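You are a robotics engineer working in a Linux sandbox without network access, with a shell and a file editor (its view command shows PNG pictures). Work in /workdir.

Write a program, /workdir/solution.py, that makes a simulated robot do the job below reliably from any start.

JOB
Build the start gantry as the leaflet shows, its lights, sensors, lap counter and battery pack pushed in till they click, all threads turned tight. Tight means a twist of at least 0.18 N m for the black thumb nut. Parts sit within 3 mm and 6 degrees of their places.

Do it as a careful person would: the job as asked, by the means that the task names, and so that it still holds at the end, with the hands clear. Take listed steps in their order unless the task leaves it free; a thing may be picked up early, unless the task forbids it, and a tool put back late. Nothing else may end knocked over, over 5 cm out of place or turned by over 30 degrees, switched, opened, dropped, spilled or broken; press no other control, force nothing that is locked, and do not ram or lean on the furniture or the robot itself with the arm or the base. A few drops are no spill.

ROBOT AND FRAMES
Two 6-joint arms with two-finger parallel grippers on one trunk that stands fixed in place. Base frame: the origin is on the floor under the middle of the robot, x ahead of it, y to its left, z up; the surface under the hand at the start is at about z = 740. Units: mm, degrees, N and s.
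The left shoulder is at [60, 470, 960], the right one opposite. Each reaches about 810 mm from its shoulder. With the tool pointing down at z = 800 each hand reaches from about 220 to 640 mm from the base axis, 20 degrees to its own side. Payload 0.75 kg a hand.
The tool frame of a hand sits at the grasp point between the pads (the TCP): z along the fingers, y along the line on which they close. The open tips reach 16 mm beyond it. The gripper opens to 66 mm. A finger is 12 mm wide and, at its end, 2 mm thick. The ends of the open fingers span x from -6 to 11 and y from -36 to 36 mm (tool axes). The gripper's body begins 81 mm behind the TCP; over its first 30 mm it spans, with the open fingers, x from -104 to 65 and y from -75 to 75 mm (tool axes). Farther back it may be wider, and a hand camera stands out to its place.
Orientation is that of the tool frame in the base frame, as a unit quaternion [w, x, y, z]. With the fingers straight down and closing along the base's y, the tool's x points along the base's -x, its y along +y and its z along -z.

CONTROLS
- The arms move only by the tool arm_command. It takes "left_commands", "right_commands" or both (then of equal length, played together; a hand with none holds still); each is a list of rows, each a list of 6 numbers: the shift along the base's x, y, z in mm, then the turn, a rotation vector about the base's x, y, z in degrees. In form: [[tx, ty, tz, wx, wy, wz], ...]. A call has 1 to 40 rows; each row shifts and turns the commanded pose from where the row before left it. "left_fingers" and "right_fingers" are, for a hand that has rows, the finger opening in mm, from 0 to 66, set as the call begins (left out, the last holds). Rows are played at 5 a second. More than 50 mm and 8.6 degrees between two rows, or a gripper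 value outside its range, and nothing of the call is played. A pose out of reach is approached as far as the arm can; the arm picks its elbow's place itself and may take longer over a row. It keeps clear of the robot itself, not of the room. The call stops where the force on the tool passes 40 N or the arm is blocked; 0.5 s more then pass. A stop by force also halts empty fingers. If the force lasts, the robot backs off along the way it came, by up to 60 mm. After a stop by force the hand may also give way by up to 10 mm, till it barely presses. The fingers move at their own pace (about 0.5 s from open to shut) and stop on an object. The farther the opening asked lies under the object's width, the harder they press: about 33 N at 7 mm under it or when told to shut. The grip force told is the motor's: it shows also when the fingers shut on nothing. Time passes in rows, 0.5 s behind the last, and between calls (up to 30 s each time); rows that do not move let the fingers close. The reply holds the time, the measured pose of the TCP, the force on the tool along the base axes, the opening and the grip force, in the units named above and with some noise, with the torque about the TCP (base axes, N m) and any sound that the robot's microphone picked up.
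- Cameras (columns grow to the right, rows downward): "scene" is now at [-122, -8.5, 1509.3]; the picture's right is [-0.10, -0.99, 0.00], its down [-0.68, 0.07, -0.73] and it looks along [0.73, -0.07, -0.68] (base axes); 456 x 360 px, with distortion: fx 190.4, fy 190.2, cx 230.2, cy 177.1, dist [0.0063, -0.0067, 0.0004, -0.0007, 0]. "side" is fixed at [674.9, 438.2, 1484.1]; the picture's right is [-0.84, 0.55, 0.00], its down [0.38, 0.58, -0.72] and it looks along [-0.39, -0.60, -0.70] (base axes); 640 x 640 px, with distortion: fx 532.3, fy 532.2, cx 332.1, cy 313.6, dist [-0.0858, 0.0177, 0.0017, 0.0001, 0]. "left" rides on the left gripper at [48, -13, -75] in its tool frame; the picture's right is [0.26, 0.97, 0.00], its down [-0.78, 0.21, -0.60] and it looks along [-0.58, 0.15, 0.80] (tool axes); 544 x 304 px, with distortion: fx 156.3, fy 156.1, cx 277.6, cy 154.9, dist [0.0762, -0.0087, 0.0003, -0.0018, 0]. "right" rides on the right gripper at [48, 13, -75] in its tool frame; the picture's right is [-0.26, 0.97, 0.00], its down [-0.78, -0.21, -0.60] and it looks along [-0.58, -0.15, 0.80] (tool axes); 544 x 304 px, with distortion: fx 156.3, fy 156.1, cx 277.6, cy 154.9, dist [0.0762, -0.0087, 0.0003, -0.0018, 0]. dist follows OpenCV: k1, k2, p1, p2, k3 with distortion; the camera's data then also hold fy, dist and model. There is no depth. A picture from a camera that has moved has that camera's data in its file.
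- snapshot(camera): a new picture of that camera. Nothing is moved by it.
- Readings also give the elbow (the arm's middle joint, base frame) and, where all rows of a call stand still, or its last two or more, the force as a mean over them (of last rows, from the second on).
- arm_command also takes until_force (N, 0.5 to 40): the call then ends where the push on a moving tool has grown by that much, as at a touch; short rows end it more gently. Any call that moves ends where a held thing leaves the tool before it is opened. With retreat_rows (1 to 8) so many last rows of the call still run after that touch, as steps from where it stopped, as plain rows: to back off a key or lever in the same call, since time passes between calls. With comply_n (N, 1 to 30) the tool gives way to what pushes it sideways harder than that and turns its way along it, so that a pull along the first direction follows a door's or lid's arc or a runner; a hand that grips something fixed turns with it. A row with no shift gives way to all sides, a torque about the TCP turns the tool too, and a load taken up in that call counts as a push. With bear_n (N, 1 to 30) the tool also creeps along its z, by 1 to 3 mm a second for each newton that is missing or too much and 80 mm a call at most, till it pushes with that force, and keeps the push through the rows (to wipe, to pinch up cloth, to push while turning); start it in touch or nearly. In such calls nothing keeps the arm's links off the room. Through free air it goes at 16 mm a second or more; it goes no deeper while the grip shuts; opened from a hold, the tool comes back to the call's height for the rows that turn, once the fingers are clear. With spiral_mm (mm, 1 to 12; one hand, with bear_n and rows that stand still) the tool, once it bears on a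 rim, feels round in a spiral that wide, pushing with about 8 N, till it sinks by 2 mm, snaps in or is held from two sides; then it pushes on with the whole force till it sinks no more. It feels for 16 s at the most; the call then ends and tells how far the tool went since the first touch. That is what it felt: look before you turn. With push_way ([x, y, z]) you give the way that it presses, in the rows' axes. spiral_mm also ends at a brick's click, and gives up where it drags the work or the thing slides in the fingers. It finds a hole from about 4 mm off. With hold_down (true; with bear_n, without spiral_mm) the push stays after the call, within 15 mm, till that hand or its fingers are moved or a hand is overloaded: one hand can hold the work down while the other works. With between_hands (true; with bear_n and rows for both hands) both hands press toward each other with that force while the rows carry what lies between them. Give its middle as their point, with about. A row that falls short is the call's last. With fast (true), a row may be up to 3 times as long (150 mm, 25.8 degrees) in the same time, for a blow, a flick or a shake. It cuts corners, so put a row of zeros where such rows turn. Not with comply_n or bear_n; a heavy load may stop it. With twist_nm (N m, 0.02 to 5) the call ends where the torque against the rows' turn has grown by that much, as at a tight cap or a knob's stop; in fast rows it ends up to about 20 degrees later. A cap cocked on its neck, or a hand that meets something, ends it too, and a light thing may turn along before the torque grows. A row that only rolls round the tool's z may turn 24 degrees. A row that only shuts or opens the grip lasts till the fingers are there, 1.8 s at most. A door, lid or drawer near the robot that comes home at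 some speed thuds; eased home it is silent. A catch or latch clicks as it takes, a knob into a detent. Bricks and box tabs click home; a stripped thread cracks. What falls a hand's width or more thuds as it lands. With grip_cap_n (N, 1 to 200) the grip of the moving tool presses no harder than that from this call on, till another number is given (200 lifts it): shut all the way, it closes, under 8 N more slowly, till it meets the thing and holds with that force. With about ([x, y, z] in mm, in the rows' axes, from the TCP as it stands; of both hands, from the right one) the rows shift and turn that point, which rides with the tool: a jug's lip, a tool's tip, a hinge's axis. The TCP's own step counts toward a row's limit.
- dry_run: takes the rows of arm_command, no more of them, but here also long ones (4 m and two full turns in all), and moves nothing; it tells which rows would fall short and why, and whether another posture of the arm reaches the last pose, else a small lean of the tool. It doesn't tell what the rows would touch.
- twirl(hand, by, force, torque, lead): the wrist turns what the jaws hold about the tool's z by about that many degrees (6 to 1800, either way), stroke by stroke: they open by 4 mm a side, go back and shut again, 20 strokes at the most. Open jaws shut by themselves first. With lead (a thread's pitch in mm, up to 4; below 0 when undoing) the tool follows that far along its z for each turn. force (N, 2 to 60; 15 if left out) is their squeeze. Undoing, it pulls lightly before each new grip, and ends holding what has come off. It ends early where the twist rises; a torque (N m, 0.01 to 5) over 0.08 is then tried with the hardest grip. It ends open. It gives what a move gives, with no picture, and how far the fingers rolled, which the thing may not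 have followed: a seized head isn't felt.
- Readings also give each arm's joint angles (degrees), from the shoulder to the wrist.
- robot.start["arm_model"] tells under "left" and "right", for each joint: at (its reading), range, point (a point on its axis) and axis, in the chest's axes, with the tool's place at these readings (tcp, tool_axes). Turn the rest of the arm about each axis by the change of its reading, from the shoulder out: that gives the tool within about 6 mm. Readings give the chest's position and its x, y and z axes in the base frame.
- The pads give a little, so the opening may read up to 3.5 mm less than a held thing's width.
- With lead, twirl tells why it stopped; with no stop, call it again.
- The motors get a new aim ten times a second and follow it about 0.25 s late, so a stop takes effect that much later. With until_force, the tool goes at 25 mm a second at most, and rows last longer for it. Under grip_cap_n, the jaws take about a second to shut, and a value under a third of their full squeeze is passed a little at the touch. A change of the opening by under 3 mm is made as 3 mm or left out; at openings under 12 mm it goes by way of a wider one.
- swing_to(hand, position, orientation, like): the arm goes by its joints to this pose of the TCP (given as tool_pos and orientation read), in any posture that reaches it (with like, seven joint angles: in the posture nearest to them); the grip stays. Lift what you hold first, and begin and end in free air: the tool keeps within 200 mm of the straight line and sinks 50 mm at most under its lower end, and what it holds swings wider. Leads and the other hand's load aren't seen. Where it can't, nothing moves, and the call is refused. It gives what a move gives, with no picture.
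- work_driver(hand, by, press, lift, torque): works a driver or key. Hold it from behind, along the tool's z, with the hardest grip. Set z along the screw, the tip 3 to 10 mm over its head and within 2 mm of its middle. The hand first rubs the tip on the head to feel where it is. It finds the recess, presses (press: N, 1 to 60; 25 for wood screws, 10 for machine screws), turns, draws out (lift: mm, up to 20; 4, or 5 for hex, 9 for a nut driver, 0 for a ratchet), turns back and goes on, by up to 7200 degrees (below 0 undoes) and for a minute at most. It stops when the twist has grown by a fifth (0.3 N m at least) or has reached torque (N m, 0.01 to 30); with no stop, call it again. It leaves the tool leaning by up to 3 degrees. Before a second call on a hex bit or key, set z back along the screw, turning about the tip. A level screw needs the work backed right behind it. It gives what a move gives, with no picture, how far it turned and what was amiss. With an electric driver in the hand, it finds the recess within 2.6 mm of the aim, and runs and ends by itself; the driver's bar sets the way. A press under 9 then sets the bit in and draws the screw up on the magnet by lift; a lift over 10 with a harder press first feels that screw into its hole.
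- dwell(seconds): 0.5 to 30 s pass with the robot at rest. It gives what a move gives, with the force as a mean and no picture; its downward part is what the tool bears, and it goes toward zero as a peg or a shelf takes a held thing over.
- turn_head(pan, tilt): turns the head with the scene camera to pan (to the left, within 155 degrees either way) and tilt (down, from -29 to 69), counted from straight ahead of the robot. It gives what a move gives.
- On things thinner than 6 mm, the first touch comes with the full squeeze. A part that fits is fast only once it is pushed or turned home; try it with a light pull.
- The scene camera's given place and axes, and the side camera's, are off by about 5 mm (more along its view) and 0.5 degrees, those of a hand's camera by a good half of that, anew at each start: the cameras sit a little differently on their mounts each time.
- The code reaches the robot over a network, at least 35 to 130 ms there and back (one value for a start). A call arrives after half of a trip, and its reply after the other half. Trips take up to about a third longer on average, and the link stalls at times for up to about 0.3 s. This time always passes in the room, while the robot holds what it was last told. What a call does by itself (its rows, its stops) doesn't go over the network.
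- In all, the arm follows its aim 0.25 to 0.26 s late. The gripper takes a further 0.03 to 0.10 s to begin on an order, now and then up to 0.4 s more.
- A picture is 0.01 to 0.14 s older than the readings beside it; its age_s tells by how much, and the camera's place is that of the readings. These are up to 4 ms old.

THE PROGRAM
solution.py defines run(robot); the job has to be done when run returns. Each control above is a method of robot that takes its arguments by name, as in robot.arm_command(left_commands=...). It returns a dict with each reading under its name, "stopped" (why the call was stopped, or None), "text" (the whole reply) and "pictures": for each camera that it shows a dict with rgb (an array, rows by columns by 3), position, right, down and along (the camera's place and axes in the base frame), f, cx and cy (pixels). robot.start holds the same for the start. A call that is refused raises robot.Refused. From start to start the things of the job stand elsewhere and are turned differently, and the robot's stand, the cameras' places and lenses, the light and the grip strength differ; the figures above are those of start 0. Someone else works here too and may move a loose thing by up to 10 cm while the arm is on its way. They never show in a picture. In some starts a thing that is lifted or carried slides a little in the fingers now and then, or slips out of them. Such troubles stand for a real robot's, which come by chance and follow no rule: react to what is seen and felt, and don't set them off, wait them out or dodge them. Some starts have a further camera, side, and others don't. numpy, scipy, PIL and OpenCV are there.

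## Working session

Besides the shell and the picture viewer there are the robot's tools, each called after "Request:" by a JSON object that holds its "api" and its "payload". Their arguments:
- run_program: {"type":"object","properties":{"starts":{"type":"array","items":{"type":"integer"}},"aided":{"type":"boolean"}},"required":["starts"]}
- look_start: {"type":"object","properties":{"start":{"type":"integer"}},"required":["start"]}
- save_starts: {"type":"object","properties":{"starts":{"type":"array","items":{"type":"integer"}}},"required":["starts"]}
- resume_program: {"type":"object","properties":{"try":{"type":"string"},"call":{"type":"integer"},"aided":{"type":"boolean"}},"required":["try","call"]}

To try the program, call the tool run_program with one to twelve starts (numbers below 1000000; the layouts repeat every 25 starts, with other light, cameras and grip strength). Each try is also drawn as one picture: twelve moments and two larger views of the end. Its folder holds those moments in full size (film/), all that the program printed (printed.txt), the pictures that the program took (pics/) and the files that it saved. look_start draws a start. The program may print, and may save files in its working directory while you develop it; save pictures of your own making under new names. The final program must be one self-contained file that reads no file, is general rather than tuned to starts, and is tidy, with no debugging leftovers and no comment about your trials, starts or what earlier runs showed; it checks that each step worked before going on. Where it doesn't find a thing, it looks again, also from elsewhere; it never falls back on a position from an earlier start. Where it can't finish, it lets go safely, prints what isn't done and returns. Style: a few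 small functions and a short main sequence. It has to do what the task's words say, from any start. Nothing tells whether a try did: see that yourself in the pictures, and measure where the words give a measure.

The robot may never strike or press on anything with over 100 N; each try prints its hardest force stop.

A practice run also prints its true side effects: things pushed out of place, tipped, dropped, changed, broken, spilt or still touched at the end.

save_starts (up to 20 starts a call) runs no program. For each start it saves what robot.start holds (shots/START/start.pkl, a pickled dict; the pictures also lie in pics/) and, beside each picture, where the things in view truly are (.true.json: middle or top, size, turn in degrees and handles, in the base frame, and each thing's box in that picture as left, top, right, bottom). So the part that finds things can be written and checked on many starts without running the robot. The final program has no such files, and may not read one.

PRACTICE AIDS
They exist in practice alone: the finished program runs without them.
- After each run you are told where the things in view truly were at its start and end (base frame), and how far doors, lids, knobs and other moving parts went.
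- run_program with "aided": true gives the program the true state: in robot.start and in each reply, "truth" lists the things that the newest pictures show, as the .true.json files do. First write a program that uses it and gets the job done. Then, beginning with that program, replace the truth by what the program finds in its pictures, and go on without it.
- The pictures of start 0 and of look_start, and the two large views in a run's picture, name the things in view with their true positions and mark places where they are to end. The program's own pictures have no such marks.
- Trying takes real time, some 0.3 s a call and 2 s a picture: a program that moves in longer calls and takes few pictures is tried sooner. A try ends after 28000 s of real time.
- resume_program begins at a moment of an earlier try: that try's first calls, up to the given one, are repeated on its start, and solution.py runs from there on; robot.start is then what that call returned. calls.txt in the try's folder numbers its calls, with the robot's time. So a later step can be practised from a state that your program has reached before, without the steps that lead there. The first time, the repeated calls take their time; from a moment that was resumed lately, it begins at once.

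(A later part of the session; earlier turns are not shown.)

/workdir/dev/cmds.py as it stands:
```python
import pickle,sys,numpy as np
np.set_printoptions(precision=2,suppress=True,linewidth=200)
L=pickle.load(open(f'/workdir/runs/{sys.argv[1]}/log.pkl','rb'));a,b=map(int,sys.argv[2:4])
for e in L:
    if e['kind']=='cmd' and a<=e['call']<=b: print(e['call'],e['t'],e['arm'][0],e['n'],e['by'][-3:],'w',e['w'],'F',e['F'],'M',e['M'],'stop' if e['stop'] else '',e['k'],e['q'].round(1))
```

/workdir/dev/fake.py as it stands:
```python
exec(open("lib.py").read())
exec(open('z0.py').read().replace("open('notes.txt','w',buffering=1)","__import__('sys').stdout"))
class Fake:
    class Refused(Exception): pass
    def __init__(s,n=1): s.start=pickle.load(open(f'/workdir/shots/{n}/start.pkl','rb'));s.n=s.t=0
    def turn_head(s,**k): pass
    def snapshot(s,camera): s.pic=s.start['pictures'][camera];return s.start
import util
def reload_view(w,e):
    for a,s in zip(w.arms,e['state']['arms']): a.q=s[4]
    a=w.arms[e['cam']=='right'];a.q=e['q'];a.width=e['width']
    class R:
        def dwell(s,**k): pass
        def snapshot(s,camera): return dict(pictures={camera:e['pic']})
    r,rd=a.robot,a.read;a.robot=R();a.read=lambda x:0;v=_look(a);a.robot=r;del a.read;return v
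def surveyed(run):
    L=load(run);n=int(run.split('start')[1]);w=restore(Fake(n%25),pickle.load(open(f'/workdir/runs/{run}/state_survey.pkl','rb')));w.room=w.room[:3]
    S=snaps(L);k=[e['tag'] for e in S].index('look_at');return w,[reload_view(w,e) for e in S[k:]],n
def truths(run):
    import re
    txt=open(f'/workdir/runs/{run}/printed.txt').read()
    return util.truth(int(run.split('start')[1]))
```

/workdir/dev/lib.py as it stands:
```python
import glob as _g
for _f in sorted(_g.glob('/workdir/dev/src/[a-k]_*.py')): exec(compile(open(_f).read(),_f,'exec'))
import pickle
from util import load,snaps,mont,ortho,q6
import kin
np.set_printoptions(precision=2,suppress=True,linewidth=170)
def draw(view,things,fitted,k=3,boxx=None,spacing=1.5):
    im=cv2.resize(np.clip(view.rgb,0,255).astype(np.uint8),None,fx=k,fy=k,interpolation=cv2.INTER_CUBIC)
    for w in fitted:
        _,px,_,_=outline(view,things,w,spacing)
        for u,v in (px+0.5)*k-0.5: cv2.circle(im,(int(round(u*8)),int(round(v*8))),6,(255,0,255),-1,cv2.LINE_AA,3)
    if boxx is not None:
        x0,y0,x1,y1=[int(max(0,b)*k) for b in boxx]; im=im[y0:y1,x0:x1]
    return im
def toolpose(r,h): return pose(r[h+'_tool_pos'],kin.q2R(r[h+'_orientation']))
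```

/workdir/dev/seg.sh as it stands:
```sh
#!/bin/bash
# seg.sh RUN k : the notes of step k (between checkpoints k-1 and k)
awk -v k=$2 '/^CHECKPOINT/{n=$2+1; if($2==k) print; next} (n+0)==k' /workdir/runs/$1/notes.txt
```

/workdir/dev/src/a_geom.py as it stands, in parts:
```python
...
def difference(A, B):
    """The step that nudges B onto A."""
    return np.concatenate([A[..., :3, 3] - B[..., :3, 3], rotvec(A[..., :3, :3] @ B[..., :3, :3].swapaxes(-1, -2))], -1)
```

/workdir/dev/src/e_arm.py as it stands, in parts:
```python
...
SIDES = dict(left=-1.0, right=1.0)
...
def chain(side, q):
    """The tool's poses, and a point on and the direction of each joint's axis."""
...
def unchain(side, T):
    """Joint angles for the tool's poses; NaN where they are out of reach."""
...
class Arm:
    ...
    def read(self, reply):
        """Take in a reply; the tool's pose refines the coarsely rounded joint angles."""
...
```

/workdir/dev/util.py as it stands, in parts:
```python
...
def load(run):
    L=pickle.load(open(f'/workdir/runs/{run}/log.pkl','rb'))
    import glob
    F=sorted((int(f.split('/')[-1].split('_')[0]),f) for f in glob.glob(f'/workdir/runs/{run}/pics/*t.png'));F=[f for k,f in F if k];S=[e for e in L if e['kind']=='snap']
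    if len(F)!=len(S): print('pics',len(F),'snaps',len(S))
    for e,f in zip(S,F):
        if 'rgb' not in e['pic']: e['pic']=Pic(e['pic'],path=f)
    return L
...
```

```bash
cd /workdir/dev; python cmds.py 024_start139 682 694; sed -n 683,694p /workdir/runs/024_start139/calls.txt; cat /workdir/runs/024_start139/printed.txt | tail -30; for r in /workdir/runs/02[34]_*; do echo -n "$(basename $r): "; awk '/^plan/{s=$2" "$3} /heard: snap/{f=1} /^  push/{if(f){printf "%s:%s:%s  ", substr(s,1,3), $2, $NF; f=0}}' $r/notes.txt; echo; done
```

```text
682 1457.6 r 4 ['feed', 'sink', 'play'] w 18.5 F [-2.4 -5.4  3.1] M [-0.01  0.   -0.13]  {} [ 61.4  56.3  59.7 -71.   52.5 -72.2]
683 1459.0 r 4 ['feed', 'sink', 'play'] w 18.5 F [-2.  -3.2  4.7] M [-0.05  0.02 -0.08]  {} [ 61.4  56.6  59.7 -71.8  52.5 -71.4]
684 1460.3 r 3 ['drive_in', 'push', 'play'] w 18.5 F [-1.6 -5.1 12.2] M [-0.02 -0.2   0.25]  {} [ 61.4  56.7  59.7 -71.9  52.5 -71.5]
685 1461.5 r 3 ['drive_in', 'push', 'play'] w 18.5 F [-1.7 -4.3 18.4] M [-0.2  -0.27 -0.16]  {} [ 61.4  56.7  59.7 -71.9  52.4 -71.5]
686 1462.8 r 3 ['drive_in', 'push', 'play'] w 18.5 F [-4.2 -9.9 25. ] M [-0.16 -0.48  0.19]  {} [ 61.4  56.8  59.4 -71.4  52.4 -72. ]
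687 1464.0 r 3 ['drive_in', 'push', 'play'] w 18.5 F [-4.1 -8.8 31.2] M [-0.28 -0.59  0.08]  {} [ 61.4  56.9  59.1 -71.3  52.5 -71.9]
688 1465.2 r 3 ['drive_in', 'push', 'play'] w 18.5 F [ -4.7 -11.   36.7] M [-0.17 -0.55  0.21]  {} [ 61.3  57.   59.1 -71.3  52.5 -71.8]
689 1467.2 r 4 ['drive_in', 'relax', 'play'] w 18.6 F [ 1.   3.4 -4.4] M [-0.09  0.   -0.17]  {} [ 61.   55.2  52.7 -73.8  52.8 -75.8]
692 1472.3 r 12 ['drive_in', 'sink', 'play'] w 18.6 F [ 8.7 14.4 -4.3] M [0.05 0.17 0.16]  {} [ 61.7  54.4  52.9 -91.3  57.1 -67.7]
693 1473.8 r 4 ['feed', 'sink', 'play'] w 18.6 F [ 6.  11.1 -2.3] M [0.07 0.14 0.13]  {} [ 61.8  54.4  53.1 -91.8  57.2 -66.8]
694 1478.0 r 18 ['feed', 'wiggle', 'play'] w 18.6 F [ 4.1  5.  -2.4] M [-0.02  0.02  0.19]  {} [ 61.8  54.3  52.8 -91.7  57.2 -67.2]
683 1459.0 s arm_command
684 1460.3 s arm_command
685 1461.5 s arm_command
686 1462.8 s arm_command
687 1464.0 s arm_command
688 1465.2 s arm_command
689 1467.2 s arm_command
690 1468.3 s dwell
691 1468.4 s snapshot
692 1472.3 s arm_command
693 1473.8 s arm_command
694 1478.0 s arm_command
** not home 1.62 1393.2
** not home 1.57 1405.0
** not home 2.00 1417.0
** not home 1.47 1429.2
** TROUBLE the lane sensor does not go home 1431.4
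** not home 70.99 1468.3
** TROUBLE the base is not where it was 1543.6
** TROUBLE the lane sensor does not go in 1708.7
** TROUBLE the lane sensor does not go in 1835.3
** TROUBLE the lane sensor is not where it was 1872.5
** TROUBLE the lane sensor is not where it was 1905.4
** TROUBLE the lane sensor is not where it was 1941.6
** TROUBLE stopped in row 38 (right hand): the arm was blocked (hand on something outside) 1973.1
** FAILED 5 stopped in row 38 (right hand): the arm was blocked (hand on something outside 1973.1
023_start126: lan:16:22.6]  lan:16:21.4]  red:11:16.0]  yel:16:21.2]  gre:11:16.5]  
023_start127: lan:16:21.3]  lan:21:24.7]  red:11:16.3]  yel:11:14.6]  gre:11:13.1]  lap:11:18.9]  
023_start130: 
023_start131: 
023_start133: 
023_start134: 
023_start135: 
023_start136: 
023_start137: lan:11:16.2]  lan:16:21.4]  red:11:14.9]  yel:21:24.1]  gre:11:15.8]  
023_start138: lan:16:21.8]  lan:16:21.7]  red:11:17.1]  yel:11:16.1]  gre:11:20.5]  lap:11:18.2]  
024_start139: 
024_start140: lan:11:19.3]  lan:11:15.4]  red:11:15.0]  yel:11:15.9]  gre:26:30.6]  lap:11:21.1]  bat:6:11.1]  
024_start141: 
024_start142: lan:16:23.1]  lan:16:22.2]  red:16:23.4]  yel:16:22.7]  gre:26:35.0]  lap:11:21.8]  
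024_start143: 
024_start144: lan:16:20.4]  lan:16:20.8]  red:11:15.7]  yel:11:17.5]  
024_start145: 
024_start146: 
024_start147: lan:16:24.5]  lan:11:18.6]  red:11:16.0]  yel:16:23.4]  gre:16:21.3]  lap:11:20.1]  bat:6:9.6]  
024_start148: lan:11:15.9]  lan:16:20.4]  red:11:15.1]  yel:11:17.5]  gre:11:13.5]  lap:11:20.4]  
024_start149: lan:11:17.5]  lan:11:18.1]  red:11:16.3]  yel:16:25.3]  gre:11:19.3]  lap:16:28.4]  bat:6:9.2]  
```

```bash
cd /workdir/dev; cat > t54.py <<'E'
exec(open("fake.py").read())
import sys,glob,os
for run in sys.argv[1:]:
  L=[e for e in pickle.load(open(f'{run}/log.pkl','rb')) if e['kind']=='cmd']
  for a,b in zip(L,L[1:]):
    if 'push' in a['by'] and 'push' not in b['by'] and a['aim'] is not None:
        s=SIDES[a['arm']];T=chain(s,a['q'])[0][0];d=difference(a['aim'],T);e=difference(chain(s,b['q'])[0][0],T)
        if np.linalg.norm(d[:3])>45 or np.linalg.norm(e[:3])>4: print(run[-3:],a['call'],a['q'].round(),'F',a['F'],'aim-meas %.0f mm %.1f deg'%(np.linalg.norm(d[:3]),np.linalg.norm(d[3:])),b['by'][-2],b['n'],e[:3].round(1),b['F'],'STOP'*a['stop'])
E
python t54.py /workdir/runs/024_*
```

```text
139 633 [ 58.  49.  75. -86.  36. -64.] F [-2.8 -4.6 36.7] aim-meas 66 mm 7.0 deg relax 3 [ 0.3 -0.2  1.2] [-3.2 -2.7  0.4] 
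139 643 [ 58.  49.  75. -85.  36. -65.] F [-4.3 -9.2 36.7] aim-meas 66 mm 7.1 deg relax 3 [-1.1 -0.1  1.3] [ 3.1  4.2 -1.2] 
139 653 [ 58.  49.  75. -86.  36. -64.] F [-4.8 -9.1 37.1] aim-meas 66 mm 7.0 deg relax 3 [-0.1  0.2  2. ] [-4.1 -7.4  0.9] 
139 663 [ 58.  49.  75. -85.  36. -65.] F [ 4.   4.7 34.3] aim-meas 66 mm 7.1 deg relax 3 [-0.2 -0.2  1.3] [ 1.4  1.3 -0.7] 
139 688 [ 61.  57.  59. -71.  52. -72.] F [ -4.7 -11.   36.7] aim-meas 67 mm 7.0 deg relax 4 [17.9 19.6 67.6] [ 1.   3.4 -4.4] 
140 687 [  55.   35.  114. -127.   55.  -28.] F [-2.  -1.2 30.6] aim-meas 49 mm 5.5 deg relax 3 [-0.1  0.7 -0.6] [-3.6 -2.8  0.5] 
142 682 [ 60.  35. 100. -91.  49. 123.] F [ 2.4  0.9 35. ] aim-meas 52 mm 6.3 deg relax 3 [0.1 0.3 0.2] [ 2.1  1.1 -1.5] 
```

```bash
cd /workdir/dev; cat ov.py; cat tr.py; cat src/c_models.py; python tr.py 024_start139 sensor 96 106
```

```text
"""ov.py RUN k idx... : overlays of the snaps (negative k: no overlay)"""
exec(open("fake.py").read())
import sys
run=sys.argv[1];k=float(sys.argv[2]);L=load(run);S=snaps(L);n=int(run.split('start')[1])
if len(sys.argv)<4: print([(i,e['tag'],e['cam'][0]) for i,e in enumerate(S)]);sys.exit()
def NOTE(*a): pass
ims=[]
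for i in map(int,sys.argv[3:]):
    e=S[i];w=restore(Fake(n%25),e['state']);v=reload_view(w,e);a=w.arms[e['cam']=='right'];th=[]
    if a.held: check_grip(a,v);th=[(a.held.shape,a.held.T)]
    if e['tag'] in('take_aim','slide_in','tighten'):
        try: B=sight_gantry(a,v,apply(inv(w.base.T),a.tool[:3,3]-20*Z))
        except Trouble: B=w.base.T
        w.base.T=B
        for p in w.parts:
            if p.seat is not None: p.T=B@p.seat
    sc=seen_by(v,th+w.things())+v.fingers;K=abs(k)
    ims.append(draw(v,sc,range(len(sc)) if k>0 else [],K,(190,50,370,220) if K>3.5 else (90,0,454,304) if K>2 else None,2.5))
mont(ims,3 if K>3.5 else 2,'../v/a.png',labels=sys.argv[3:])
import pickle,sys
L=pickle.load(open(f'/workdir/runs/{sys.argv[1]}/log.pkl','rb'));S=[e for e in L if e['kind']=='snap']
for i in range(int(sys.argv[3]),int(sys.argv[4])+1):
    t=S[i]['truth'] or [];t=t if isinstance(t,list) else t.get('things',t)
    print(i,S[i]['tag'],[{k:v for k,v in x.items() if k not in('box','name','handles')} for x in t if any(s in x['name'] for s in sys.argv[2].split(','))])


# ---------------------------------------------------------------- the things
# A thing's frame lies at the middle of its foot, with the axes that it has in the finished gantry.

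TABLE, PLATE = 740.0, 6.0


def socket(x, y, outer, inner, top, colour):
    (a, b), (c, d), (e, f), (g, h) = span(x, outer[0]), span(y, outer[1]), span(x, inner[0]), span(y, inner[1])
    return [box(xs, ys, (PLATE, top), colour)
            for xs, ys in [((a, e), (c, d)), ((f, b), (c, d)), ((e, f), (c, g)), ((e, f), (h, d))]]


def base_shape(squares):
    solids = [box(span(0, 110), span(0, 350), (0, PLATE), 'plate'),
              box((9.5, 39.5), span(0, 239), PLATE + 0.2, 'black' if squares else 'mirror', face=Z)]
    solids += [box(span(14.5 + 10 * i, 10), span(9.955 * (11.5 - j), 9.955), PLATE + 0.25, 'white', face=Z)
               for i in range(3) for j in range(24) if squares and (i + j) % 2 == 0]
    solids += [box((-54.3, 2.3), span(y, 3.2), PLATE + 0.1, 'white', face=Z) for y in (-108, 0, 108)]
    solids += [] if squares else [box(span(0, 140), span(0, 380), 0, 'table', face=Z)]
    solids += socket(-33, 140, (22.8, 46.8), (8.8, 32.8), 16.5, 'black')
    solids += socket(-33, -148, (26.3, 35.3), (18.3, 27.3), 21.8, 'black')
    for y in (-150, 150):
        solids += socket(25, y, (33.1, 33.1), (22.8, 22.8), 25.6, 'red')
    return Shape(*solids, dots=1200)


def post_shape():
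    groove = box(11.05, span(0, 3.8), (24, 78), 'pit', face=X)
    return Shape(box(span(0, 22), span(0, 22), (0, 80), 'mirror'), box(span(0, 22), span(0, 22), 80.05, 'steel', face=Z),
                 lathe([(3, 80), (3, 106)], 'steel'),
                 *[Solid(groove.points @ rot(a * Z).T, 'pit', face=level(a)) for a in (0, 90, 180, 270)], dots=900)


def beam_shape():
    rings = [(88, 'blue', 12.3, 6.3), (40, 'red', 9.4, 3.2), (0, 'yellow', 9.4, 3.2), (-40, 'green', 9.4, 3.2),
             (-88, 'blue', 12.3, 6.3)]
    return Shape(box(span(0, 32), span(0, 332), (0, 16), 'white'),
                 *[lathe([(outer, 16.05)], colour, y=y, face=Z) for y, colour, outer, _ in rings],
                 *[lathe([(inner, 16.1)], 'pit', y=y, face=Z) for y, _, _, inner in rings],
                 *[lathe([(3.3, 16.1)], 'pit', y=y, face=Z) for y in (-150, 150)], dots=1500)


def light_shape(colour):
    dome = [(11, 22)] + [(11 * np.cos(a), 36 + 8 * np.sin(a)) for a in np.radians([0, 20, 40, 60, 78])]
    return Shape(lathe([(1.2, 0), (3, 3), (3, 13)], 'steel'), lathe([(12, 13), (12, 22)], 'black'), lathe(dome, colour))


def finger_shape(side):
    tip = [(-2.2, 0, 16.5), (-2.2, 1.2, 16.5), (8.1, 0, 16.5), (8.1, 1.2, 16.5), (19.1, 4.4, -35.5), (19.1, 21.2, -35.5),
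           (-25.9, 6, -54.5), (-25.9, 20, -54.5)]
    root = [(x, y, z) for x, z in [(19.1, -35.5), (23, -44.5), (28, -49.5), (30.5, -56), (28, -62), (-10, -62), (-10, -55)]
            for y in (7, 24)]
    return Shape(Solid(np.multiply(tip, [1, side, 1]), 'hand'), Solid(np.multiply(root, [1, side, 1]), 'hand', traced=False))


BASE, BLURRED_BASE, POST, BEAM = base_shape(True), base_shape(False), post_shape(), beam_shape()
LIGHTS = {colour: light_shape(colour) for colour in ('red', 'yellow', 'green')}
NUT = Shape(lathe([(8, 0), (8, 4.5)], 'coal'), lathe([(12.85, 4.5), (12.85, 14.5)], 'coal'))
SENSOR = Shape(lathe([(4.5, 0), (6, 1.5), (6, 22)], 'black'), lathe([(10, 22), (10, 35), (9, 37.2), (7, 38)], 'blue'),
               lathe([(3.5, 38.3)], 'white', face=Z))
COUNTER = Shape(box(span(0, 8), span(0, 31), (0, 10), 'black'), bevelled(span(0, 18), span(0, 54), (10, 46), 0.75, 'orange'),
                box(-9.05, span(0, 50), (19, 44), 'olive', face=-X))
BATTERY = Shape(bevelled(span(0, 17.5), span(0, 26.5), (0, 48), 0.8, 'purple'),
                box(-8.8, span(0, 23), (18.5, 45), 'yellow', face=-X))
HOLDER = Shape(box((-78, 21), span(0, 138), (0, 24), 'wood'), box((21, 77), span(0, 138), (0, 4), 'wood'),
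               box(span(54, 20), span(25, 46), (4, 16), 'wood'), box(span(54, 9), span(25, 34), 16.05, 'pit', face=Z),
               *[lathe([(4.2, 24.05)], 'pit', -54, y, face=Z) for y in (-45.5, 0, 45.5)],
               *[lathe([(6.7, 24.05)], 'pit', -4, y, face=Z) for y in (-26, 26)])
EASEL = pose(R=rot(27 * Y))
LEAFLET = Shape(*[box((0, 3), (y, y + 105), (z, z + 99), 'white') for y in range(-210, 210, 105) for z in (0, 99, 198)])
FINGERS = {side: finger_shape(side) for side in (-1, 1)}
TIPS = np.array([2.8, 0, 16.5])  # between the ends of the fingers, in the tool's frame


class Sort:
    """What the parts of one kind share.

    colour is the one to look for; fold is the symmetry about z; rests are the directions that may point up, each with
    the cost of setting the part down so; the first of them is likelier by `habit`; holds are (point, closing axis,
    width, cost) for the fingers.
    """

    def __init__(self, name, count, shape, colour, fold, rests, holds, habit=0.04):
        self.name, self.count, self.shape, self.colour = name, count, shape, CODE[colour]
        self.spins = pose(R=rot(np.outer(np.arange(fold) * 360 / fold, Z)))
        self.rests, self.holds, self.habit = rests, holds, habit


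NEVER = np.inf
BEAMS = Sort('beam', 1, BEAM, 'yellow', 1, [(Z, 0)], [((0, 0, 10), X, 32, 0)])
COUNTERS = Sort('lap counter', 1, COUNTER, 'orange', 1, [(X, 0), (-X, 0), (Y, 1), (-Y, 1), (-Z, 0.5), (Z, 2.5)],
                [((0, 0, 30), Y, 54, 0), ((0, 0, 23), Z, 46, 0.5), *[((0, y, 31), X, 18, 1) for y in (-14, 0, 14)]])
BATTERIES = Sort('battery pack', 1, BATTERY, 'purple', 1, [(-X, 0), (X, 0), (Y, 0.2), (-Y, 0.2), (Z, 0.7), (-Z, 0.7)],
                 [((0, 0, 24), Y, 26.5, 0), ((0, 0, 35), Y, 26.5, 0), ((0, 0, 33), X, 17.5, 0), ((0, 0, 24), Z, 48, 0.5)])
LAMPS = [Sort(colour + ' light', 1, shape, colour, 24, [(rot(4 * Y) @ X, 0.5), (Z, NEVER)],
              [((0, 0, 30), Y, 22, 0), ((0, 0, 22), Z, 44, 0.5)]) for colour, shape in LIGHTS.items()]
SENSORS = Sort('lane sensor', 2, SENSOR, 'blue', 24, [(X, 0.5), (rot(-11 * Y) @ X, NEVER), (-Z, NEVER), (Z, NEVER)],
               [((0, 0, 31), Y, 20, 0), ((0, 0, 19), Z, 38, 0.5)])
POSTS = Sort('post', 2, POST, 'steel', 4, [(Z, 0), (X, 0)], [((0, 0, 64), Y, 22, 0)])
NUTS = Sort('thumb nut', 2, NUT, 'coal', 24, [(Z, 0), (-Z, 0), (X, 1)], [((0, 0, 9.5), Y, 26, 0)], habit=0.22)
SORTS = [BEAMS, COUNTERS, BATTERIES, *LAMPS, SENSORS, POSTS, NUTS]
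96 take_aim [{'centre': [319.0, -412.0, 750.0], 'size': [20.0, 20.0, 38.0], 'yaw': -20.0, 'tilt': 90, 'foot_top_z': [740.0, 760.0]}, {'centre': [509.0, 23.0, 864.0], 'size': [20.0, 20.0, 38.0], 'yaw': -166.0, 'tilt': 0, 'foot_top_z': [845.0, 883.0]}]
97 take_aim [{'centre': [319.0, -412.0, 750.0], 'size': [20.0, 20.0, 38.0], 'yaw': -20.0, 'tilt': 90, 'foot_top_z': [740.0, 760.0]}, {'centre': [509.0, 23.0, 851.0], 'size': [20.0, 20.0, 38.0], 'yaw': -166.0, 'tilt': 1, 'foot_top_z': [832.0, 870.0]}]
98 take_aim [{'centre': [319.0, -412.0, 750.0], 'size': [20.0, 20.0, 38.0], 'yaw': -20.0, 'tilt': 90, 'foot_top_z': [740.0, 760.0]}, {'centre': [511.0, 23.0, 841.0], 'size': [20.0, 20.0, 38.0], 'yaw': -166.0, 'tilt': 2, 'foot_top_z': [822.0, 860.0]}]
99 take_aim [{'centre': [319.0, -412.0, 750.0], 'size': [20.0, 20.0, 38.0], 'yaw': -20.0, 'tilt': 90, 'foot_top_z': [740.0, 760.0]}, {'centre': [510.0, 23.0, 841.0], 'size': [20.0, 20.0, 38.0], 'yaw': -165.0, 'tilt': 1, 'foot_top_z': [822.0, 860.0]}]
100 take_aim [{'centre': [319.0, -412.0, 750.0], 'size': [20.0, 20.0, 38.0], 'yaw': -20.0, 'tilt': 90, 'foot_top_z': [740.0, 760.0]}, {'centre': [511.0, 23.0, 841.0], 'size': [20.0, 20.0, 38.0], 'yaw': -165.0, 'tilt': 1, 'foot_top_z': [822.0, 861.0]}]
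101 take_aim [{'centre': [319.0, -412.0, 750.0], 'size': [20.0, 20.0, 38.0], 'yaw': -20.0, 'tilt': 90, 'foot_top_z': [740.0, 760.0]}, {'centre': [510.0, 23.0, 841.0], 'size': [20.0, 20.0, 38.0], 'yaw': -165.0, 'tilt': 1, 'foot_top_z': [822.0, 860.0]}]
102 take_aim [{'centre': [319.0, -412.0, 750.0], 'size': [20.0, 20.0, 38.0], 'yaw': -20.0, 'tilt': 90, 'foot_top_z': [740.0, 760.0]}, {'centre': [512.0, 22.0, 881.0], 'size': [20.0, 20.0, 38.0], 'yaw': 180.0, 'tilt': 1, 'foot_top_z': [862.0, 900.0]}]
103 take_aim [{'centre': [319.0, -412.0, 750.0], 'size': [20.0, 20.0, 38.0], 'yaw': -20.0, 'tilt': 90, 'foot_top_z': [740.0, 760.0]}, {'centre': [509.0, 24.0, 864.0], 'size': [20.0, 20.0, 38.0], 'yaw': 180.0, 'tilt': 1, 'foot_top_z': [845.0, 883.0]}]
104 take_aim [{'centre': [319.0, -412.0, 750.0], 'size': [20.0, 20.0, 38.0], 'yaw': -20.0, 'tilt': 90, 'foot_top_z': [740.0, 760.0]}, {'centre': [509.0, 23.0, 855.0], 'size': [20.0, 20.0, 38.0], 'yaw': 180.0, 'tilt': 1, 'foot_top_z': [836.0, 874.0]}]
105 take_aim [{'centre': [319.0, -412.0, 750.0], 'size': [20.0, 20.0, 38.0], 'yaw': -20.0, 'tilt': 90, 'foot_top_z': [740.0, 760.0]}, {'centre': [525.0, 43.0, 908.0], 'size': [20.0, 20.0, 38.0], 'yaw': -171.0, 'tilt': 11, 'foot_top_z': [887.0, 929.0]}]
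106 take_aim [{'centre': [319.0, -412.0, 750.0], 'size': [20.0, 20.0, 38.0], 'yaw': -20.0, 'tilt': 90, 'foot_top_z': [740.0, 760.0]}, {'centre': [549.0, 62.0, 982.0], 'size': [20.0, 20.0, 38.0], 'yaw': -164.0, 'tilt': 13, 'foot_top_z': [961.0, 1003.0]}]
```

```bash
cd /workdir/dev; python ov.py 024_start139 -2 98 101; ls /workdir/runs/024_start139/film; python - <<'E'
exec(open("fake.py").read())
for run,call in (('024_start139',633),('024_start140',687),('024_start142',682)):
    L=pickle.load(open(f'/workdir/runs/{run}/log.pkl','rb'))
    for e in L:
        if e['kind']=='cmd' and call-6<=e['call']<=call+1:
            T=chain(SIDES[e['arm']],e['q'])[0][0];print(run[-3:],e['call'],e['by'][-2],T[:3,3].round(1),T[:3,2].round(2),e['F'],e['M'],(unchain(SIDES[e['arm']],e['aim'][None])[0]-e['q']).round(1))
E
```

```text
00_0s.png
01_55s.png
02_98s.png
03_170s.png
04_319s.png
05_445s.png
06_685s.png
07_896s.png
08_1122s.png
09_1386s.png
10_1619s.png
11_1981s.png
139 627 sink [497.2  15.7 847.3] [ 0.84  0.24 -0.49] [-0.8 -1.1  2.3] [-0.04  0.   -0.16] [ 0.2 -0.9  0.1 -0.2 -0.  -0.2]
139 628 sink [497.3  15.8 844.8] [ 0.84  0.25 -0.49] [-1.7 -2.1  5.4] [-0.06 -0.04 -0.13] [ 0.2 -0.6  0.  -0.2 -0.   0. ]
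139 629 push [497.9  15.9 844.4] [ 0.84  0.25 -0.49] [-4.1 -7.1 13.5] [-0.01 -0.03  0.15] [ 0.2  0.2  0.6  1.  -0.2  0.1]
139 630 push [497.6  16.  844.1] [ 0.84  0.24 -0.49] [-1.3 -3.1 19.6] [-0.07 -0.36  0.12] [ 0.1  1.   1.   1.9 -0.5 -0.2]
139 631 push [497.5  16.  843.9] [ 0.84  0.24 -0.49] [-0.7 -2.9 23.8] [ 0.   -0.34  0.27] [ 0.1  1.9  1.5  2.5 -0.7 -0. ]
139 632 push [497.6  16.  843.7] [ 0.84  0.24 -0.49] [-1.2 -1.2 29.7] [-0.09 -0.35 -0.08] [ 0.1  2.7  1.9  3.2 -0.9 -0.1]
139 633 push [497.8  16.  843.4] [ 0.84  0.24 -0.49] [-2.8 -4.6 36.7] [-0.14 -0.65  0.2 ] [ 0.1  3.6  2.3  3.8 -1.   0.2]
139 634 relax [498.   15.8 844.6] [ 0.84  0.24 -0.48] [-3.2 -2.7  0.4] [-0.04  0.   -0.01] [-0.  -1.8 -0.3  0.3 -0.2 -0.6]
140 681 sink [ 466.6 -121.3  870.6] [ 0.95  0.21 -0.23] [-8.4 -9.  10.7] [-0.14  0.24 -0.04] [-0.1  0.7 -0.2 -1.1  0.5  2.4]
140 682 wiggle [ 466.8 -121.2  869.8] [ 0.95  0.21 -0.23] [-4.2 -5.6  6.9] [-0.08  0.02  0.09] [-0.1  0.6 -0.1 -1.1  0.6  2.3]
140 683 push [ 467.  -121.   869.8] [ 0.95  0.21 -0.23] [-4.9 -5.  11.7] [ 0.   -0.2  -0.17] [-0.   1.1  0.4 -0.5  0.1  2. ]
140 684 push [ 466.6 -120.9  869.5] [ 0.95  0.21 -0.23] [-3.4 -4.4 18.2] [-0.04 -0.2   0.  ] [-0.1  1.9  0.7 -0.3 -0.2  2.2]
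140 685 push [ 466.8 -120.8  869.2] [ 0.95  0.21 -0.23] [-3.5 -3.8 23.2] [ 0.03 -0.36  0.  ] [-0.1  2.6  1.1  0.  -0.5  2. ]
140 686 push [ 466.8 -120.8  868.9] [ 0.95  0.21 -0.23] [-2.1 -2.1 27. ] [ 0.09 -0.44 -0.07] [-0.1  3.3  1.4  0.4 -0.7  2. ]
140 687 push [ 465.8 -121.6  865.6] [ 0.95  0.2  -0.24] [-2.  -1.2 30.6] [ 0.24 -0.63  0.  ] [-0.2  3.8  1.7  0.2 -1.1  1.5]
140 688 relax [ 465.6 -120.9  865. ] [ 0.95  0.21 -0.24] [-3.6 -2.8  0.5] [ 0.08 -0.15 -0.03] [-0.3 -0.6  0.1 -1.1  0.8  1.6]
142 676 sink [456.4 -88.3 877.8] [ 0.9   0.04 -0.44] [-2.8 -5.4 10.4] [0.04 0.09 0.04] [ 0.1  0.3  0.  -0.3 -0.4  1. ]
142 677 wiggle [458.5 -88.2 877.8] [ 0.9   0.03 -0.44] [-1.2 -1.7  9.5] [-0.07 -0.1   0.  ] [ 0.2 -0.   0.3  0.3 -0.7  0.5]
142 678 push [458.  -88.3 877.6] [ 0.9   0.03 -0.44] [ 0.2 -1.6 14.5] [-0.03 -0.2   0.02] [ 0.2  0.6  0.7  0.9 -0.9  0.4]
142 679 push [457.8 -88.5 877.5] [ 0.9   0.03 -0.44] [-1.1 -2.6 20.5] [-0.05 -0.27  0.  ] [ 0.2  1.4  1.   1.5 -1.2  0.4]
142 680 push [457.7 -88.7 877.3] [ 0.9   0.03 -0.44] [-1.3 -5.1 26.4] [ 0.02 -0.11  0.26] [ 0.2  2.1  1.3  2.  -1.4  0.3]
142 681 push [457.8 -89.2 876.8] [ 0.9   0.03 -0.44] [ 0.1 -2.5 31. ] [ 0.01 -0.31  0.11] [ 0.2  2.8  1.6  2.5 -1.6 -0. ]
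142 682 push [457.5 -89.6 873.6] [ 0.89  0.03 -0.45] [ 2.4  0.9 35. ] [ 0.04 -0.51 -0.17] [ 0.2  3.3  1.9  3.  -1.7 -0.4]
142 683 relax [457.6 -89.3 873.8] [ 0.89  0.03 -0.45] [ 2.1  1.1 -1.5] [-0.05 -0.22 -0.09] [-0.1 -1.2 -0.1 -0.5 -0.2  0.2]
```

View /workdir/v/a.png

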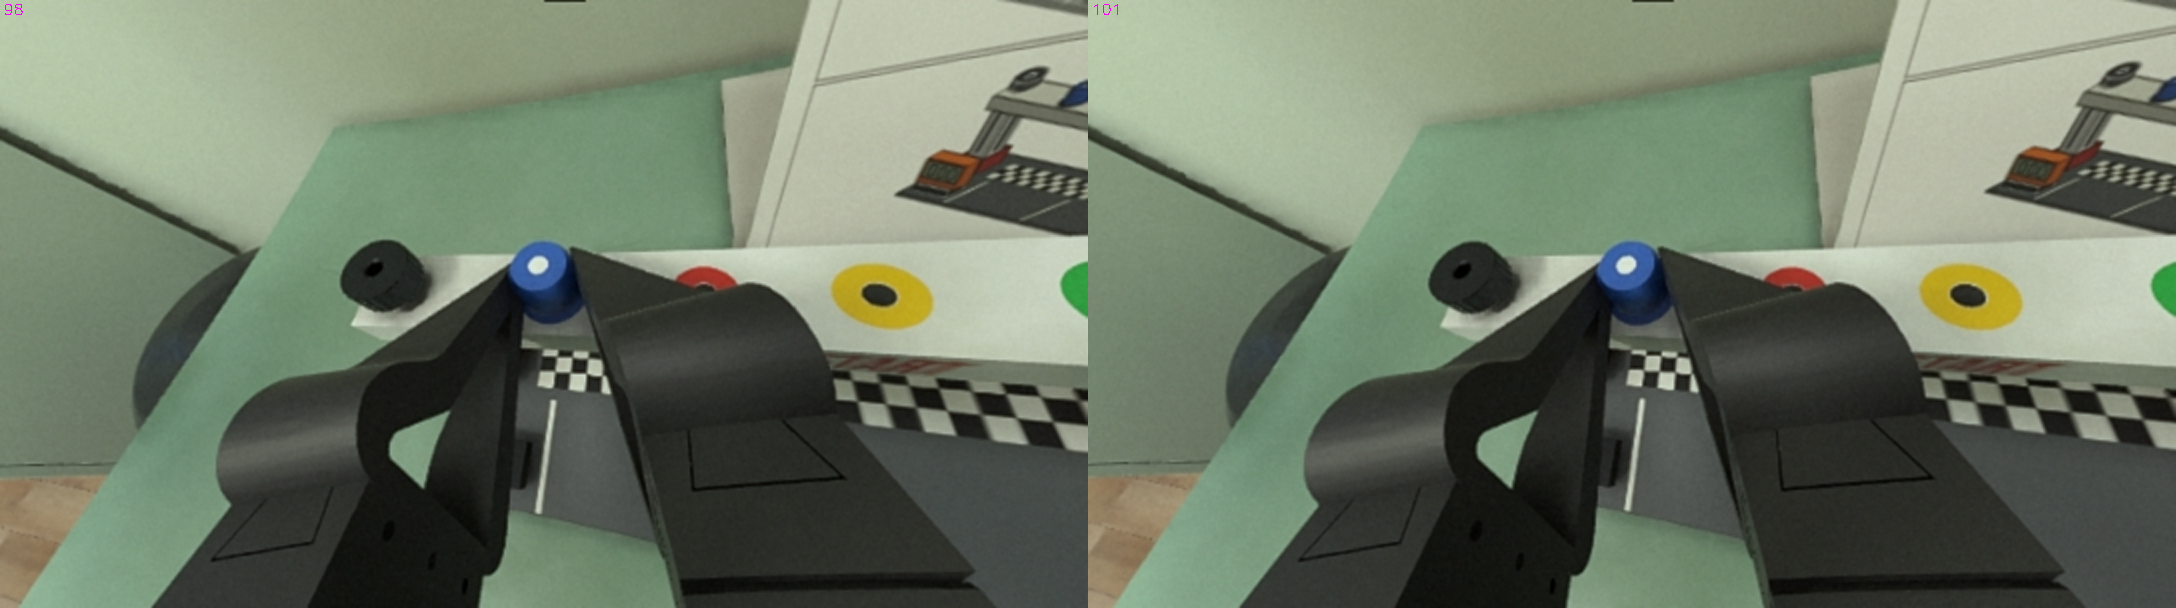

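```bash
cd /workdir/dev; grep -c 'anchor refused' /workdir/runs/02[34]*/notes.txt | grep -v ':0'; ./seg.sh 024_start141 5 | grep -v '    locate' | sed -n 1,110p | cut -c1-170
```

```text
plan thumb nut 6.08 left 26 [291.0, 2.0, 740.0]
 # 66 call 388 t 857.20
pick thumb nut left lean 30.00 0.86 1.34 [-0.2, -0.4, -0.1, -0.1, 0.0, 2.9]
    settle [0.4, -1.4, -0.4, -0.0, 0.1, -0.0]
    settle [0.2, -0.1, -0.7, 0.0, -0.0, -0.2]
  miss [1.2, -0.8, 1.6, -0.2, -0.3, -0.0]
  miss [2.8, -1.7, 4.5, -0.5, -0.6, 0.0]
  width 24.80 26
plan thumb nut 6.34 left 25.80 [291.0, 2.0, 740.0]
 # 67 call 400 t 895.50
  grip [0.85, 0.76] [1.5, 0.1, 0.9, -0.0, -0.0, -0.1]
    settle [0.3, -1.4, 1.1, -0.3, -0.0, 0.2]
  down [1.6, -2.4, -0.4, -0.5, -0.3, 0.1]
plan thumb nut 1.20 right 26 None
 # 68 call 410 t 922.10
pick thumb nut right lean 0.13 0.78 1.26 [1.5, -4.3, -1.3, -0.1, 0.0, -0.9]
    settle [-2.2, 0.6, -0.5, 0.4, -0.0, 0.5]
    settle [-0.2, -0.2, -0.8, 0.1, -0.0, -0.0]
  miss [-0.1, -0.9, -1.5, -0.2, -0.0, 0.1]
  miss [-0.2, -0.9, -1.2, -0.2, -0.0, 0.1]
  width 24.30 26
plan thumb nut 0.25 right 25.30 None
 # 69 call 420 t 943.00
  grip [0.84, 0.45] [-1.8, -0.3, 3.1, -0.0, 1.2, 0.0]
  gantry 0.91 [0.1, -0.5, 1.9, -0.3, -1.0, -0.0]
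    then 0.92 [-0.0, 0.1, -0.2, 0.0, 0.0, 0.0]
  aim [1.1, 1.9, 25.0] 25.01 [0.2, -0.0, -0.2] [7.4, 5.5, -1.8]
    settle [-2.4, 0.1, -1.3, 0.3, -0.4, 0.4]
    settle [0.2, 0.5, 0.2, 0.2, -0.2, -0.1]
 # 70 call 424 t 950.40
  grip [0.82, 0.46] [-0.2, -0.0, 0.3, 0.0, -0.0, -0.0]
  gantry 0.91 [0.1, -0.3, 2.0, -0.3, -1.0, -0.1]
    then 0.93 [-0.0, 0.1, -0.1, 0.0, 0.0, 0.0]
  aim [-0.7, -0.3, 6.5] 6.58 [-0.2, 0.2, 0.1] [0.9, 0.7, 3.0]
  probe [1.5, 1.1, 3.2, 0.0, -0.1, 0.1] [1.0, 1.3, 10.0]
  wiggled [2.8, 1.5, 3.6, 0.3, -0.6, -0.1] [-1.0, -0.7, 5.5]
 # 71 call 428 t 958.60
  grip [0.65, 0.52] [-0.0, 0.0, -0.0, 0.0, 0.2, -0.0]
  gantry 0.86 [1.2, -0.1, 1.9, -0.3, -0.5, 0.1]
    then 0.91 [0.3, 0.1, -0.1, 0.0, 0.0, 0.1]
  aim [1.4, 1.7, 0.6] 0.80 [0.3, -1.3, -0.3] [-1.3, -0.8, 7.4]
  first stroke 38
  turned 0.03 24.30 [-2.5, -1.6, 5.4] [6.1, -1.2, 5.3, -0.2, -0.8, -0.4]
tighten right 0.00 38
 # 72 call 438 t 991.70
  gantry 0.88 [-0.5, -0.0, 1.8, -0.3, -0.8, -0.2]
    then 0.95 [0.1, 0.1, -0.1, 0.0, 0.0, 0.1]
  left 0.11 [0.2, 1.0, -0.6, -0.1, 0.0, 0.0]
** TROUBLE the thumb nut is not where it was
  found thumb nut [(0.84, 1, 521, -197, 747)]
plan thumb nut 20.31 right 26 None
 # 76 call 456 t 1026.80
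pick thumb nut right lean 0.01 0.28 0.76 [-1.4, 0.6, 0.0, 0.0, 0.0, -0.8]
    settle [-1.9, -0.6, -2.0, 0.1, -0.1, 0.4]
    settle [-0.3, 1.1, -0.2, 0.1, 0.1, -0.1]
  miss [2.9, 0.5, 1.3, 0.2, -0.8, -0.2]
  miss [3.2, -1.0, 0.3, 0.2, -0.7, -0.3]
  width 26.20 26
plan thumb nut 0.26 right 27.20 None
 # 77 call 467 t 1048.30
  grip [0.38, 0.28] [-1.5, -0.3, -0.7, 0.1, 0.3, -0.0]
  gantry 0.90 [-0.8, -0.1, 1.8, -0.3, -0.9, -0.1]
    then 0.92 [0.1, 0.0, -0.1, 0.0, 0.0, 0.0]
  aim [0.6, -0.7, 29.0] 29.14 [0.2, 1.0, -0.4] [9.5, 6.0, -0.9]
    settle [-1.1, 0.0, -0.9, 0.3, -0.3, 0.3]
    settle [-1.3, 1.4, -0.9, 0.2, 0.2, 0.1]
 # 78 call 471 t 1055.70
  grip [0.39, 0.27] [-0.1, -0.0, 0.1, -0.0, 0.7, -0.0]
  gantry 0.91 [0.1, -0.2, 1.9, -0.2, -0.9, -0.1]
    then 0.96 [0.0, 0.1, -0.1, 0.0, 0.0, 0.1]
  aim [0.9, -1.5, 7.9] 8.04 [-0.1, -0.8, -0.1] [2.0, 0.3, 2.3]
    settle [-0.6, 0.5, -1.5, 0.3, -0.1, -0.1]
    settle [0.2, 0.4, 0.3, 0.2, -0.1, -0.0]
  probe [0.5, 0.4, 3.3, -0.1, -0.1, 0.1] [1.1, 0.3, 5.5]
  wiggled [0.6, -0.3, -1.7, 0.1, 0.0, -0.0] [4.8, 3.0, 1.7]
 # 79 call 477 t 1069.40
  grip [0.24, 0.21] [0.6, -0.1, 0.2, 0.0, 0.6, -0.0]
  gantry 0.91 [-0.7, 0.0, 2.2, -0.4, -1.1, -0.1]
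    then 0.92 [-0.1, 0.1, -0.1, 0.0, 0.0, -0.0]
  aim [2.0, -0.2, -5.3] -5.23 [0.3, -0.3, 0.0] [2.9, 1.4, 2.2]
  first stroke 38
  turned -0.03 24.20 [-6.0, -4.7, 0.1] [2.4, -1.1, 1.7, -0.3, -0.2, -0.6]
tighten right 0.00 38
 # 80 call 487 t 1102.90
  gantry 0.90 [1.3, -0.0, 1.8, -0.2, -0.6, 0.1]
    then 0.93 [0.3, 0.0, -0.0, 0.0, -0.0, 0.2]
  left 0.03 [0.1, -0.7, -1.2, 0.1, 0.0, -0.0]
** TROUBLE the thumb nut is not where it was
  found thumb nut [(0.33, 0, 469, -222, 748), (-0.28, 0, 296, -132, 753), (-0.28, 0, 314, -148, 754), (-0.24, 0, 307, -144, 753), (-0.21, 0, 305, -143, 752), (0.01, 0, 46
  found thumb nut [(0.47, 0, 152, -116, 747), (0.55, 0, 144, -72, 747), (0.46, 0, 139, -55, 747), (0.44, 0, 148, -30, 747), (0.52, 0, 140, -558, 747), (0.55, 0, 168, 199,
** TROUBLE there is no free way
  found thumb nut [(-0.41, 0, 240, -215, 753)]
  found thumb nut [(0.55, 0, 140, 47, 747), (0.51, 0, 135, 29, 747), (0.52, 0, 134, -263, 747), (0.5, 0, 135, -342, 747), (0.52, 0, 144, -76, 747), (0.28, 0, 138, -356, 7
** TROUBLE there is no free way
  found thumb nut []
  found thumb nut [(0.51, 0, 133, -62, 747), (0.54, 0, 133, -102, 747), (0.31, 0, 135, -247, 753), (0.52, 0, 133, -36, 747), (0.5, 0, 134, -199, 747), (0.57, 0, 152, -139
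  found thumb nut [(0.5, 0, 130, -113, 747), (0.51, 0, 133, -62, 747), (0.31, 0, 135, -247, 753), (0.5, 0, 134, -199, 747), (0.52, 0, 133, -36, 747), (0.57, 0, 152, -139,
      || right hand out of reach, approached as far as the arm can: row 12 (row 12: the arm would meet the robot's body; short by 7.0 mm and 1.0 degrees)
  found thumb nut [(0.31, 0, 135, -247, 753), (0.36, 0, 131, -113, 748), (0.5, 0, 134, -199, 747), (0.57, 0, 152, -139, 747), (0.51, 0, 179, -42, 747), (0.52, 0, 179, -70
  found thumb nut [(0.34, 0, 137, -239, 753), (0.51, 0, 136, -178, 747), (0.54, 0, 135, -150, 747), (0.6, 0, 168, -69, 747), (0.17, 0, 137, -110, 753), (0.42, 0, 146, -20
      * lag right [6.9, -5.6, 28.0, 0.2, -2.8, 0.7] [27.0, 37.0, 78.0, 42.0, 55.0, 149.0] t 1841.10
      * lag right [4.7, -7.0, 24.5, 0.8, -1.4, 0.8] [34.0, 39.0, 69.0, 26.0, 39.0, 102.0] t 1846.50
      * lag right [2.4, -3.2, 25.2, 0.9, -2.0, 1.3] [25.0, 41.0, 60.0, 17.0, 82.0, 137.0] t 1851.60
      * lag right [6.1, -6.3, 28.3, -0.7, -2.4, 1.4] [-8.0, 32.0, 73.0, 12.0, 60.0, 131.0] t 1881.70
  found thumb nut [(0.49, 0, 140, -581, 747), (0.45, 0, 143, 313, 747), (0.38, 0, 144, 330, 747), (0.25, 0, 148, -218, 747), (0.47, 0, 131, 17, 747), (0.47, 0, 140, -551,
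plan thumb nut 170.06 right 26 None
** TROUBLE there is no way to bring the thumb nut to its place
plan thumb nut 170.06 right 26 None
** TROUBLE there is no way to bring the thumb nut to its place
plan thumb nut 170.06 right 26 None
```

```bash
cd /workdir/dev; python tr.py 024_start141 'nut,post' 66 80 | sed "s/'size': \[[^]]*\], //g; s/'centre'//g; s/'foot_top_z'//g" | cut -c1-330; python ov.py 024_start141 4 69 70 71 77 78 79
```

```text
66 pick [{: [459.0, -213.0, 799.0], 'yaw': 91.0, 'tilt': 0, : [746.0, 852.0]}, {: [455.0, 86.0, 799.0], 'yaw': 89.0, 'tilt': 0, : [746.0, 852.0]}, {: [582.0, 149.0, 747.0], 'yaw': -92.0, 'tilt': 0, : [740.0, 755.0]}, {: [455.0, 86.0, 849.0], 'yaw': -173.0, 'tilt': 0, : [842.0, 857.0]}]
67 set_down [{: [459.0, -213.0, 799.0], 'yaw': 91.0, 'tilt': 0, : [746.0, 852.0]}, {: [455.0, 86.0, 799.0], 'yaw': 89.0, 'tilt': 0, : [746.0, 852.0]}, {: [295.0, -14.0, 779.0], 'yaw': 166.0, 'tilt': 2, : [771.0, 787.0]}, {: [455.0, 86.0, 849.0], 'yaw': -173.0, 'tilt': 0, : [842.0, 857.0]}]
68 pick [{: [459.0, -213.0, 799.0], 'yaw': 91.0, 'tilt': 0, : [746.0, 852.0]}, {: [455.0, 86.0, 799.0], 'yaw': 89.0, 'tilt': 0, : [746.0, 852.0]}, {: [297.0, -16.0, 747.0], 'yaw': 166.0, 'tilt': 0, : [740.0, 755.0]}, {: [455.0, 86.0, 849.0], 'yaw': -173.0, 'tilt': 0, : [842.0, 857.0]}]
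69 take_aim [{: [459.0, -213.0, 799.0], 'yaw': 91.0, 'tilt': 0, : [746.0, 852.0]}, {: [455.0, 86.0, 799.0], 'yaw': 89.0, 'tilt': 0, : [746.0, 852.0]}, {: [461.0, -211.0, 884.0], 'yaw': 144.0, 'tilt': 1, : [876.0, 891.0]}, {: [455.0, 86.0, 849.0], 'yaw': -173.0, 'tilt': 0, : [842.0, 857.0]}]
70 take_aim [{: [459.0, -213.0, 799.0], 'yaw': 91.0, 'tilt': 0, : [746.0, 852.0]}, {: [455.0, 86.0, 799.0], 'yaw': 89.0, 'tilt': 0, : [746.0, 852.0]}, {: [460.0, -214.0, 865.0], 'yaw': 144.0, 'tilt': 0, : [858.0, 873.0]}, {: [455.0, 86.0, 849.0], 'yaw': -173.0, 'tilt': 0, : [842.0, 857.0]}]
71 take_aim [{: [460.0, -213.0, 799.0], 'yaw': 91.0, 'tilt': 1, : [746.0, 852.0]}, {: [455.0, 86.0, 799.0], 'yaw': 89.0, 'tilt': 0, : [746.0, 852.0]}, {: [463.0, -212.0, 859.0], 'yaw': 144.0, 'tilt': 1, : [852.0, 867.0]}, {: [455.0, 86.0, 849.0], 'yaw': -173.0, 'tilt': 0, : [842.0, 857.0]}]
72 inspect [{: [460.0, -213.0, 799.0], 'yaw': 91.0, 'tilt': 0, : [746.0, 852.0]}, {: [455.0, 86.0, 799.0], 'yaw': 89.0, 'tilt': 0, : [746.0, 852.0]}, {: [524.0, -211.0, 752.0], 'yaw': -122.0, 'tilt': 58, : [732.0, 771.0]}, {: [455.0, 86.0, 849.0], 'yaw': -173.0, 'tilt': 0, : [842.0, 857.0]}]
73 look_at [{: [460.0, -213.0, 799.0], 'yaw': 91.0, 'tilt': 0, : [746.0, 852.0]}, {: [455.0, 86.0, 799.0], 'yaw': 89.0, 'tilt': 0, : [746.0, 852.0]}, {: [524.0, -211.0, 752.0], 'yaw': -122.0, 'tilt': 58, : [732.0, 771.0]}, {: [455.0, 86.0, 849.0], 'yaw': -173.0, 'tilt': 0, : [842.0, 857.0]}]
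74 look_at [{: [460.0, -213.0, 799.0], 'yaw': 91.0, 'tilt': 0, : [746.0, 852.0]}, {: [455.0, 86.0, 799.0], 'yaw': 89.0, 'tilt': 0, : [746.0, 852.0]}, {: [524.0, -211.0, 752.0], 'yaw': -122.0, 'tilt': 58, : [732.0, 771.0]}, {: [455.0, 86.0, 849.0], 'yaw': -173.0, 'tilt': 0, : [842.0, 857.0]}]
75 look_at [{: [460.0, -213.0, 799.0], 'yaw': 91.0, 'tilt': 0, : [746.0, 852.0]}, {: [455.0, 86.0, 799.0], 'yaw': 89.0, 'tilt': 0, : [746.0, 852.0]}, {: [524.0, -211.0, 752.0], 'yaw': -122.0, 'tilt': 58, : [732.0, 771.0]}, {: [455.0, 86.0, 849.0], 'yaw': -173.0, 'tilt': 0, : [842.0, 857.0]}]
76 pick [{: [460.0, -213.0, 799.0], 'yaw': 91.0, 'tilt': 0, : [746.0, 852.0]}, {: [455.0, 86.0, 799.0], 'yaw': 89.0, 'tilt': 0, : [746.0, 852.0]}, {: [524.0, -211.0, 752.0], 'yaw': -122.0, 'tilt': 58, : [732.0, 771.0]}, {: [455.0, 86.0, 849.0], 'yaw': -173.0, 'tilt': 0, : [842.0, 857.0]}]
77 take_aim [{: [460.0, -213.0, 799.0], 'yaw': 91.0, 'tilt': 0, : [746.0, 852.0]}, {: [455.0, 86.0, 799.0], 'yaw': 89.0, 'tilt': 0, : [746.0, 852.0]}, {: [465.0, -213.0, 889.0], 'yaw': -88.0, 'tilt': 44, : [871.0, 908.0]}, {: [455.0, 86.0, 849.0], 'yaw': -173.0, 'tilt': 0, : [842.0, 857.0]}]
78 take_aim [{: [460.0, -213.0, 799.0], 'yaw': 91.0, 'tilt': 0, : [746.0, 852.0]}, {: [455.0, 86.0, 799.0], 'yaw': 89.0, 'tilt': 0, : [746.0, 852.0]}, {: [464.0, -214.0, 868.0], 'yaw': -87.0, 'tilt': 44, : [850.0, 887.0]}, {: [455.0, 86.0, 849.0], 'yaw': -173.0, 'tilt': 0, : [842.0, 857.0]}]
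79 take_aim [{: [459.0, -214.0, 799.0], 'yaw': 91.0, 'tilt': 1, : [746.0, 852.0]}, {: [455.0, 86.0, 799.0], 'yaw': 89.0, 'tilt': 0, : [746.0, 852.0]}, {: [462.0, -214.0, 860.0], 'yaw': -97.0, 'tilt': 37, : [845.0, 875.0]}, {: [455.0, 87.0, 849.0], 'yaw': -173.0, 'tilt': 0, : [842.0, 857.0]}]
80 inspect [{: [460.0, -214.0, 799.0], 'yaw': 91.0, 'tilt': 0, : [746.0, 852.0]}, {: [455.0, 86.0, 799.0], 'yaw': 89.0, 'tilt': 0, : [746.0, 852.0]}, {: [465.0, -202.0, 853.0], 'yaw': -31.0, 'tilt': 44, : [836.0, 869.0]}, {: [455.0, 86.0, 849.0], 'yaw': -173.0, 'tilt': 0, : [842.0, 857.0]}]
```

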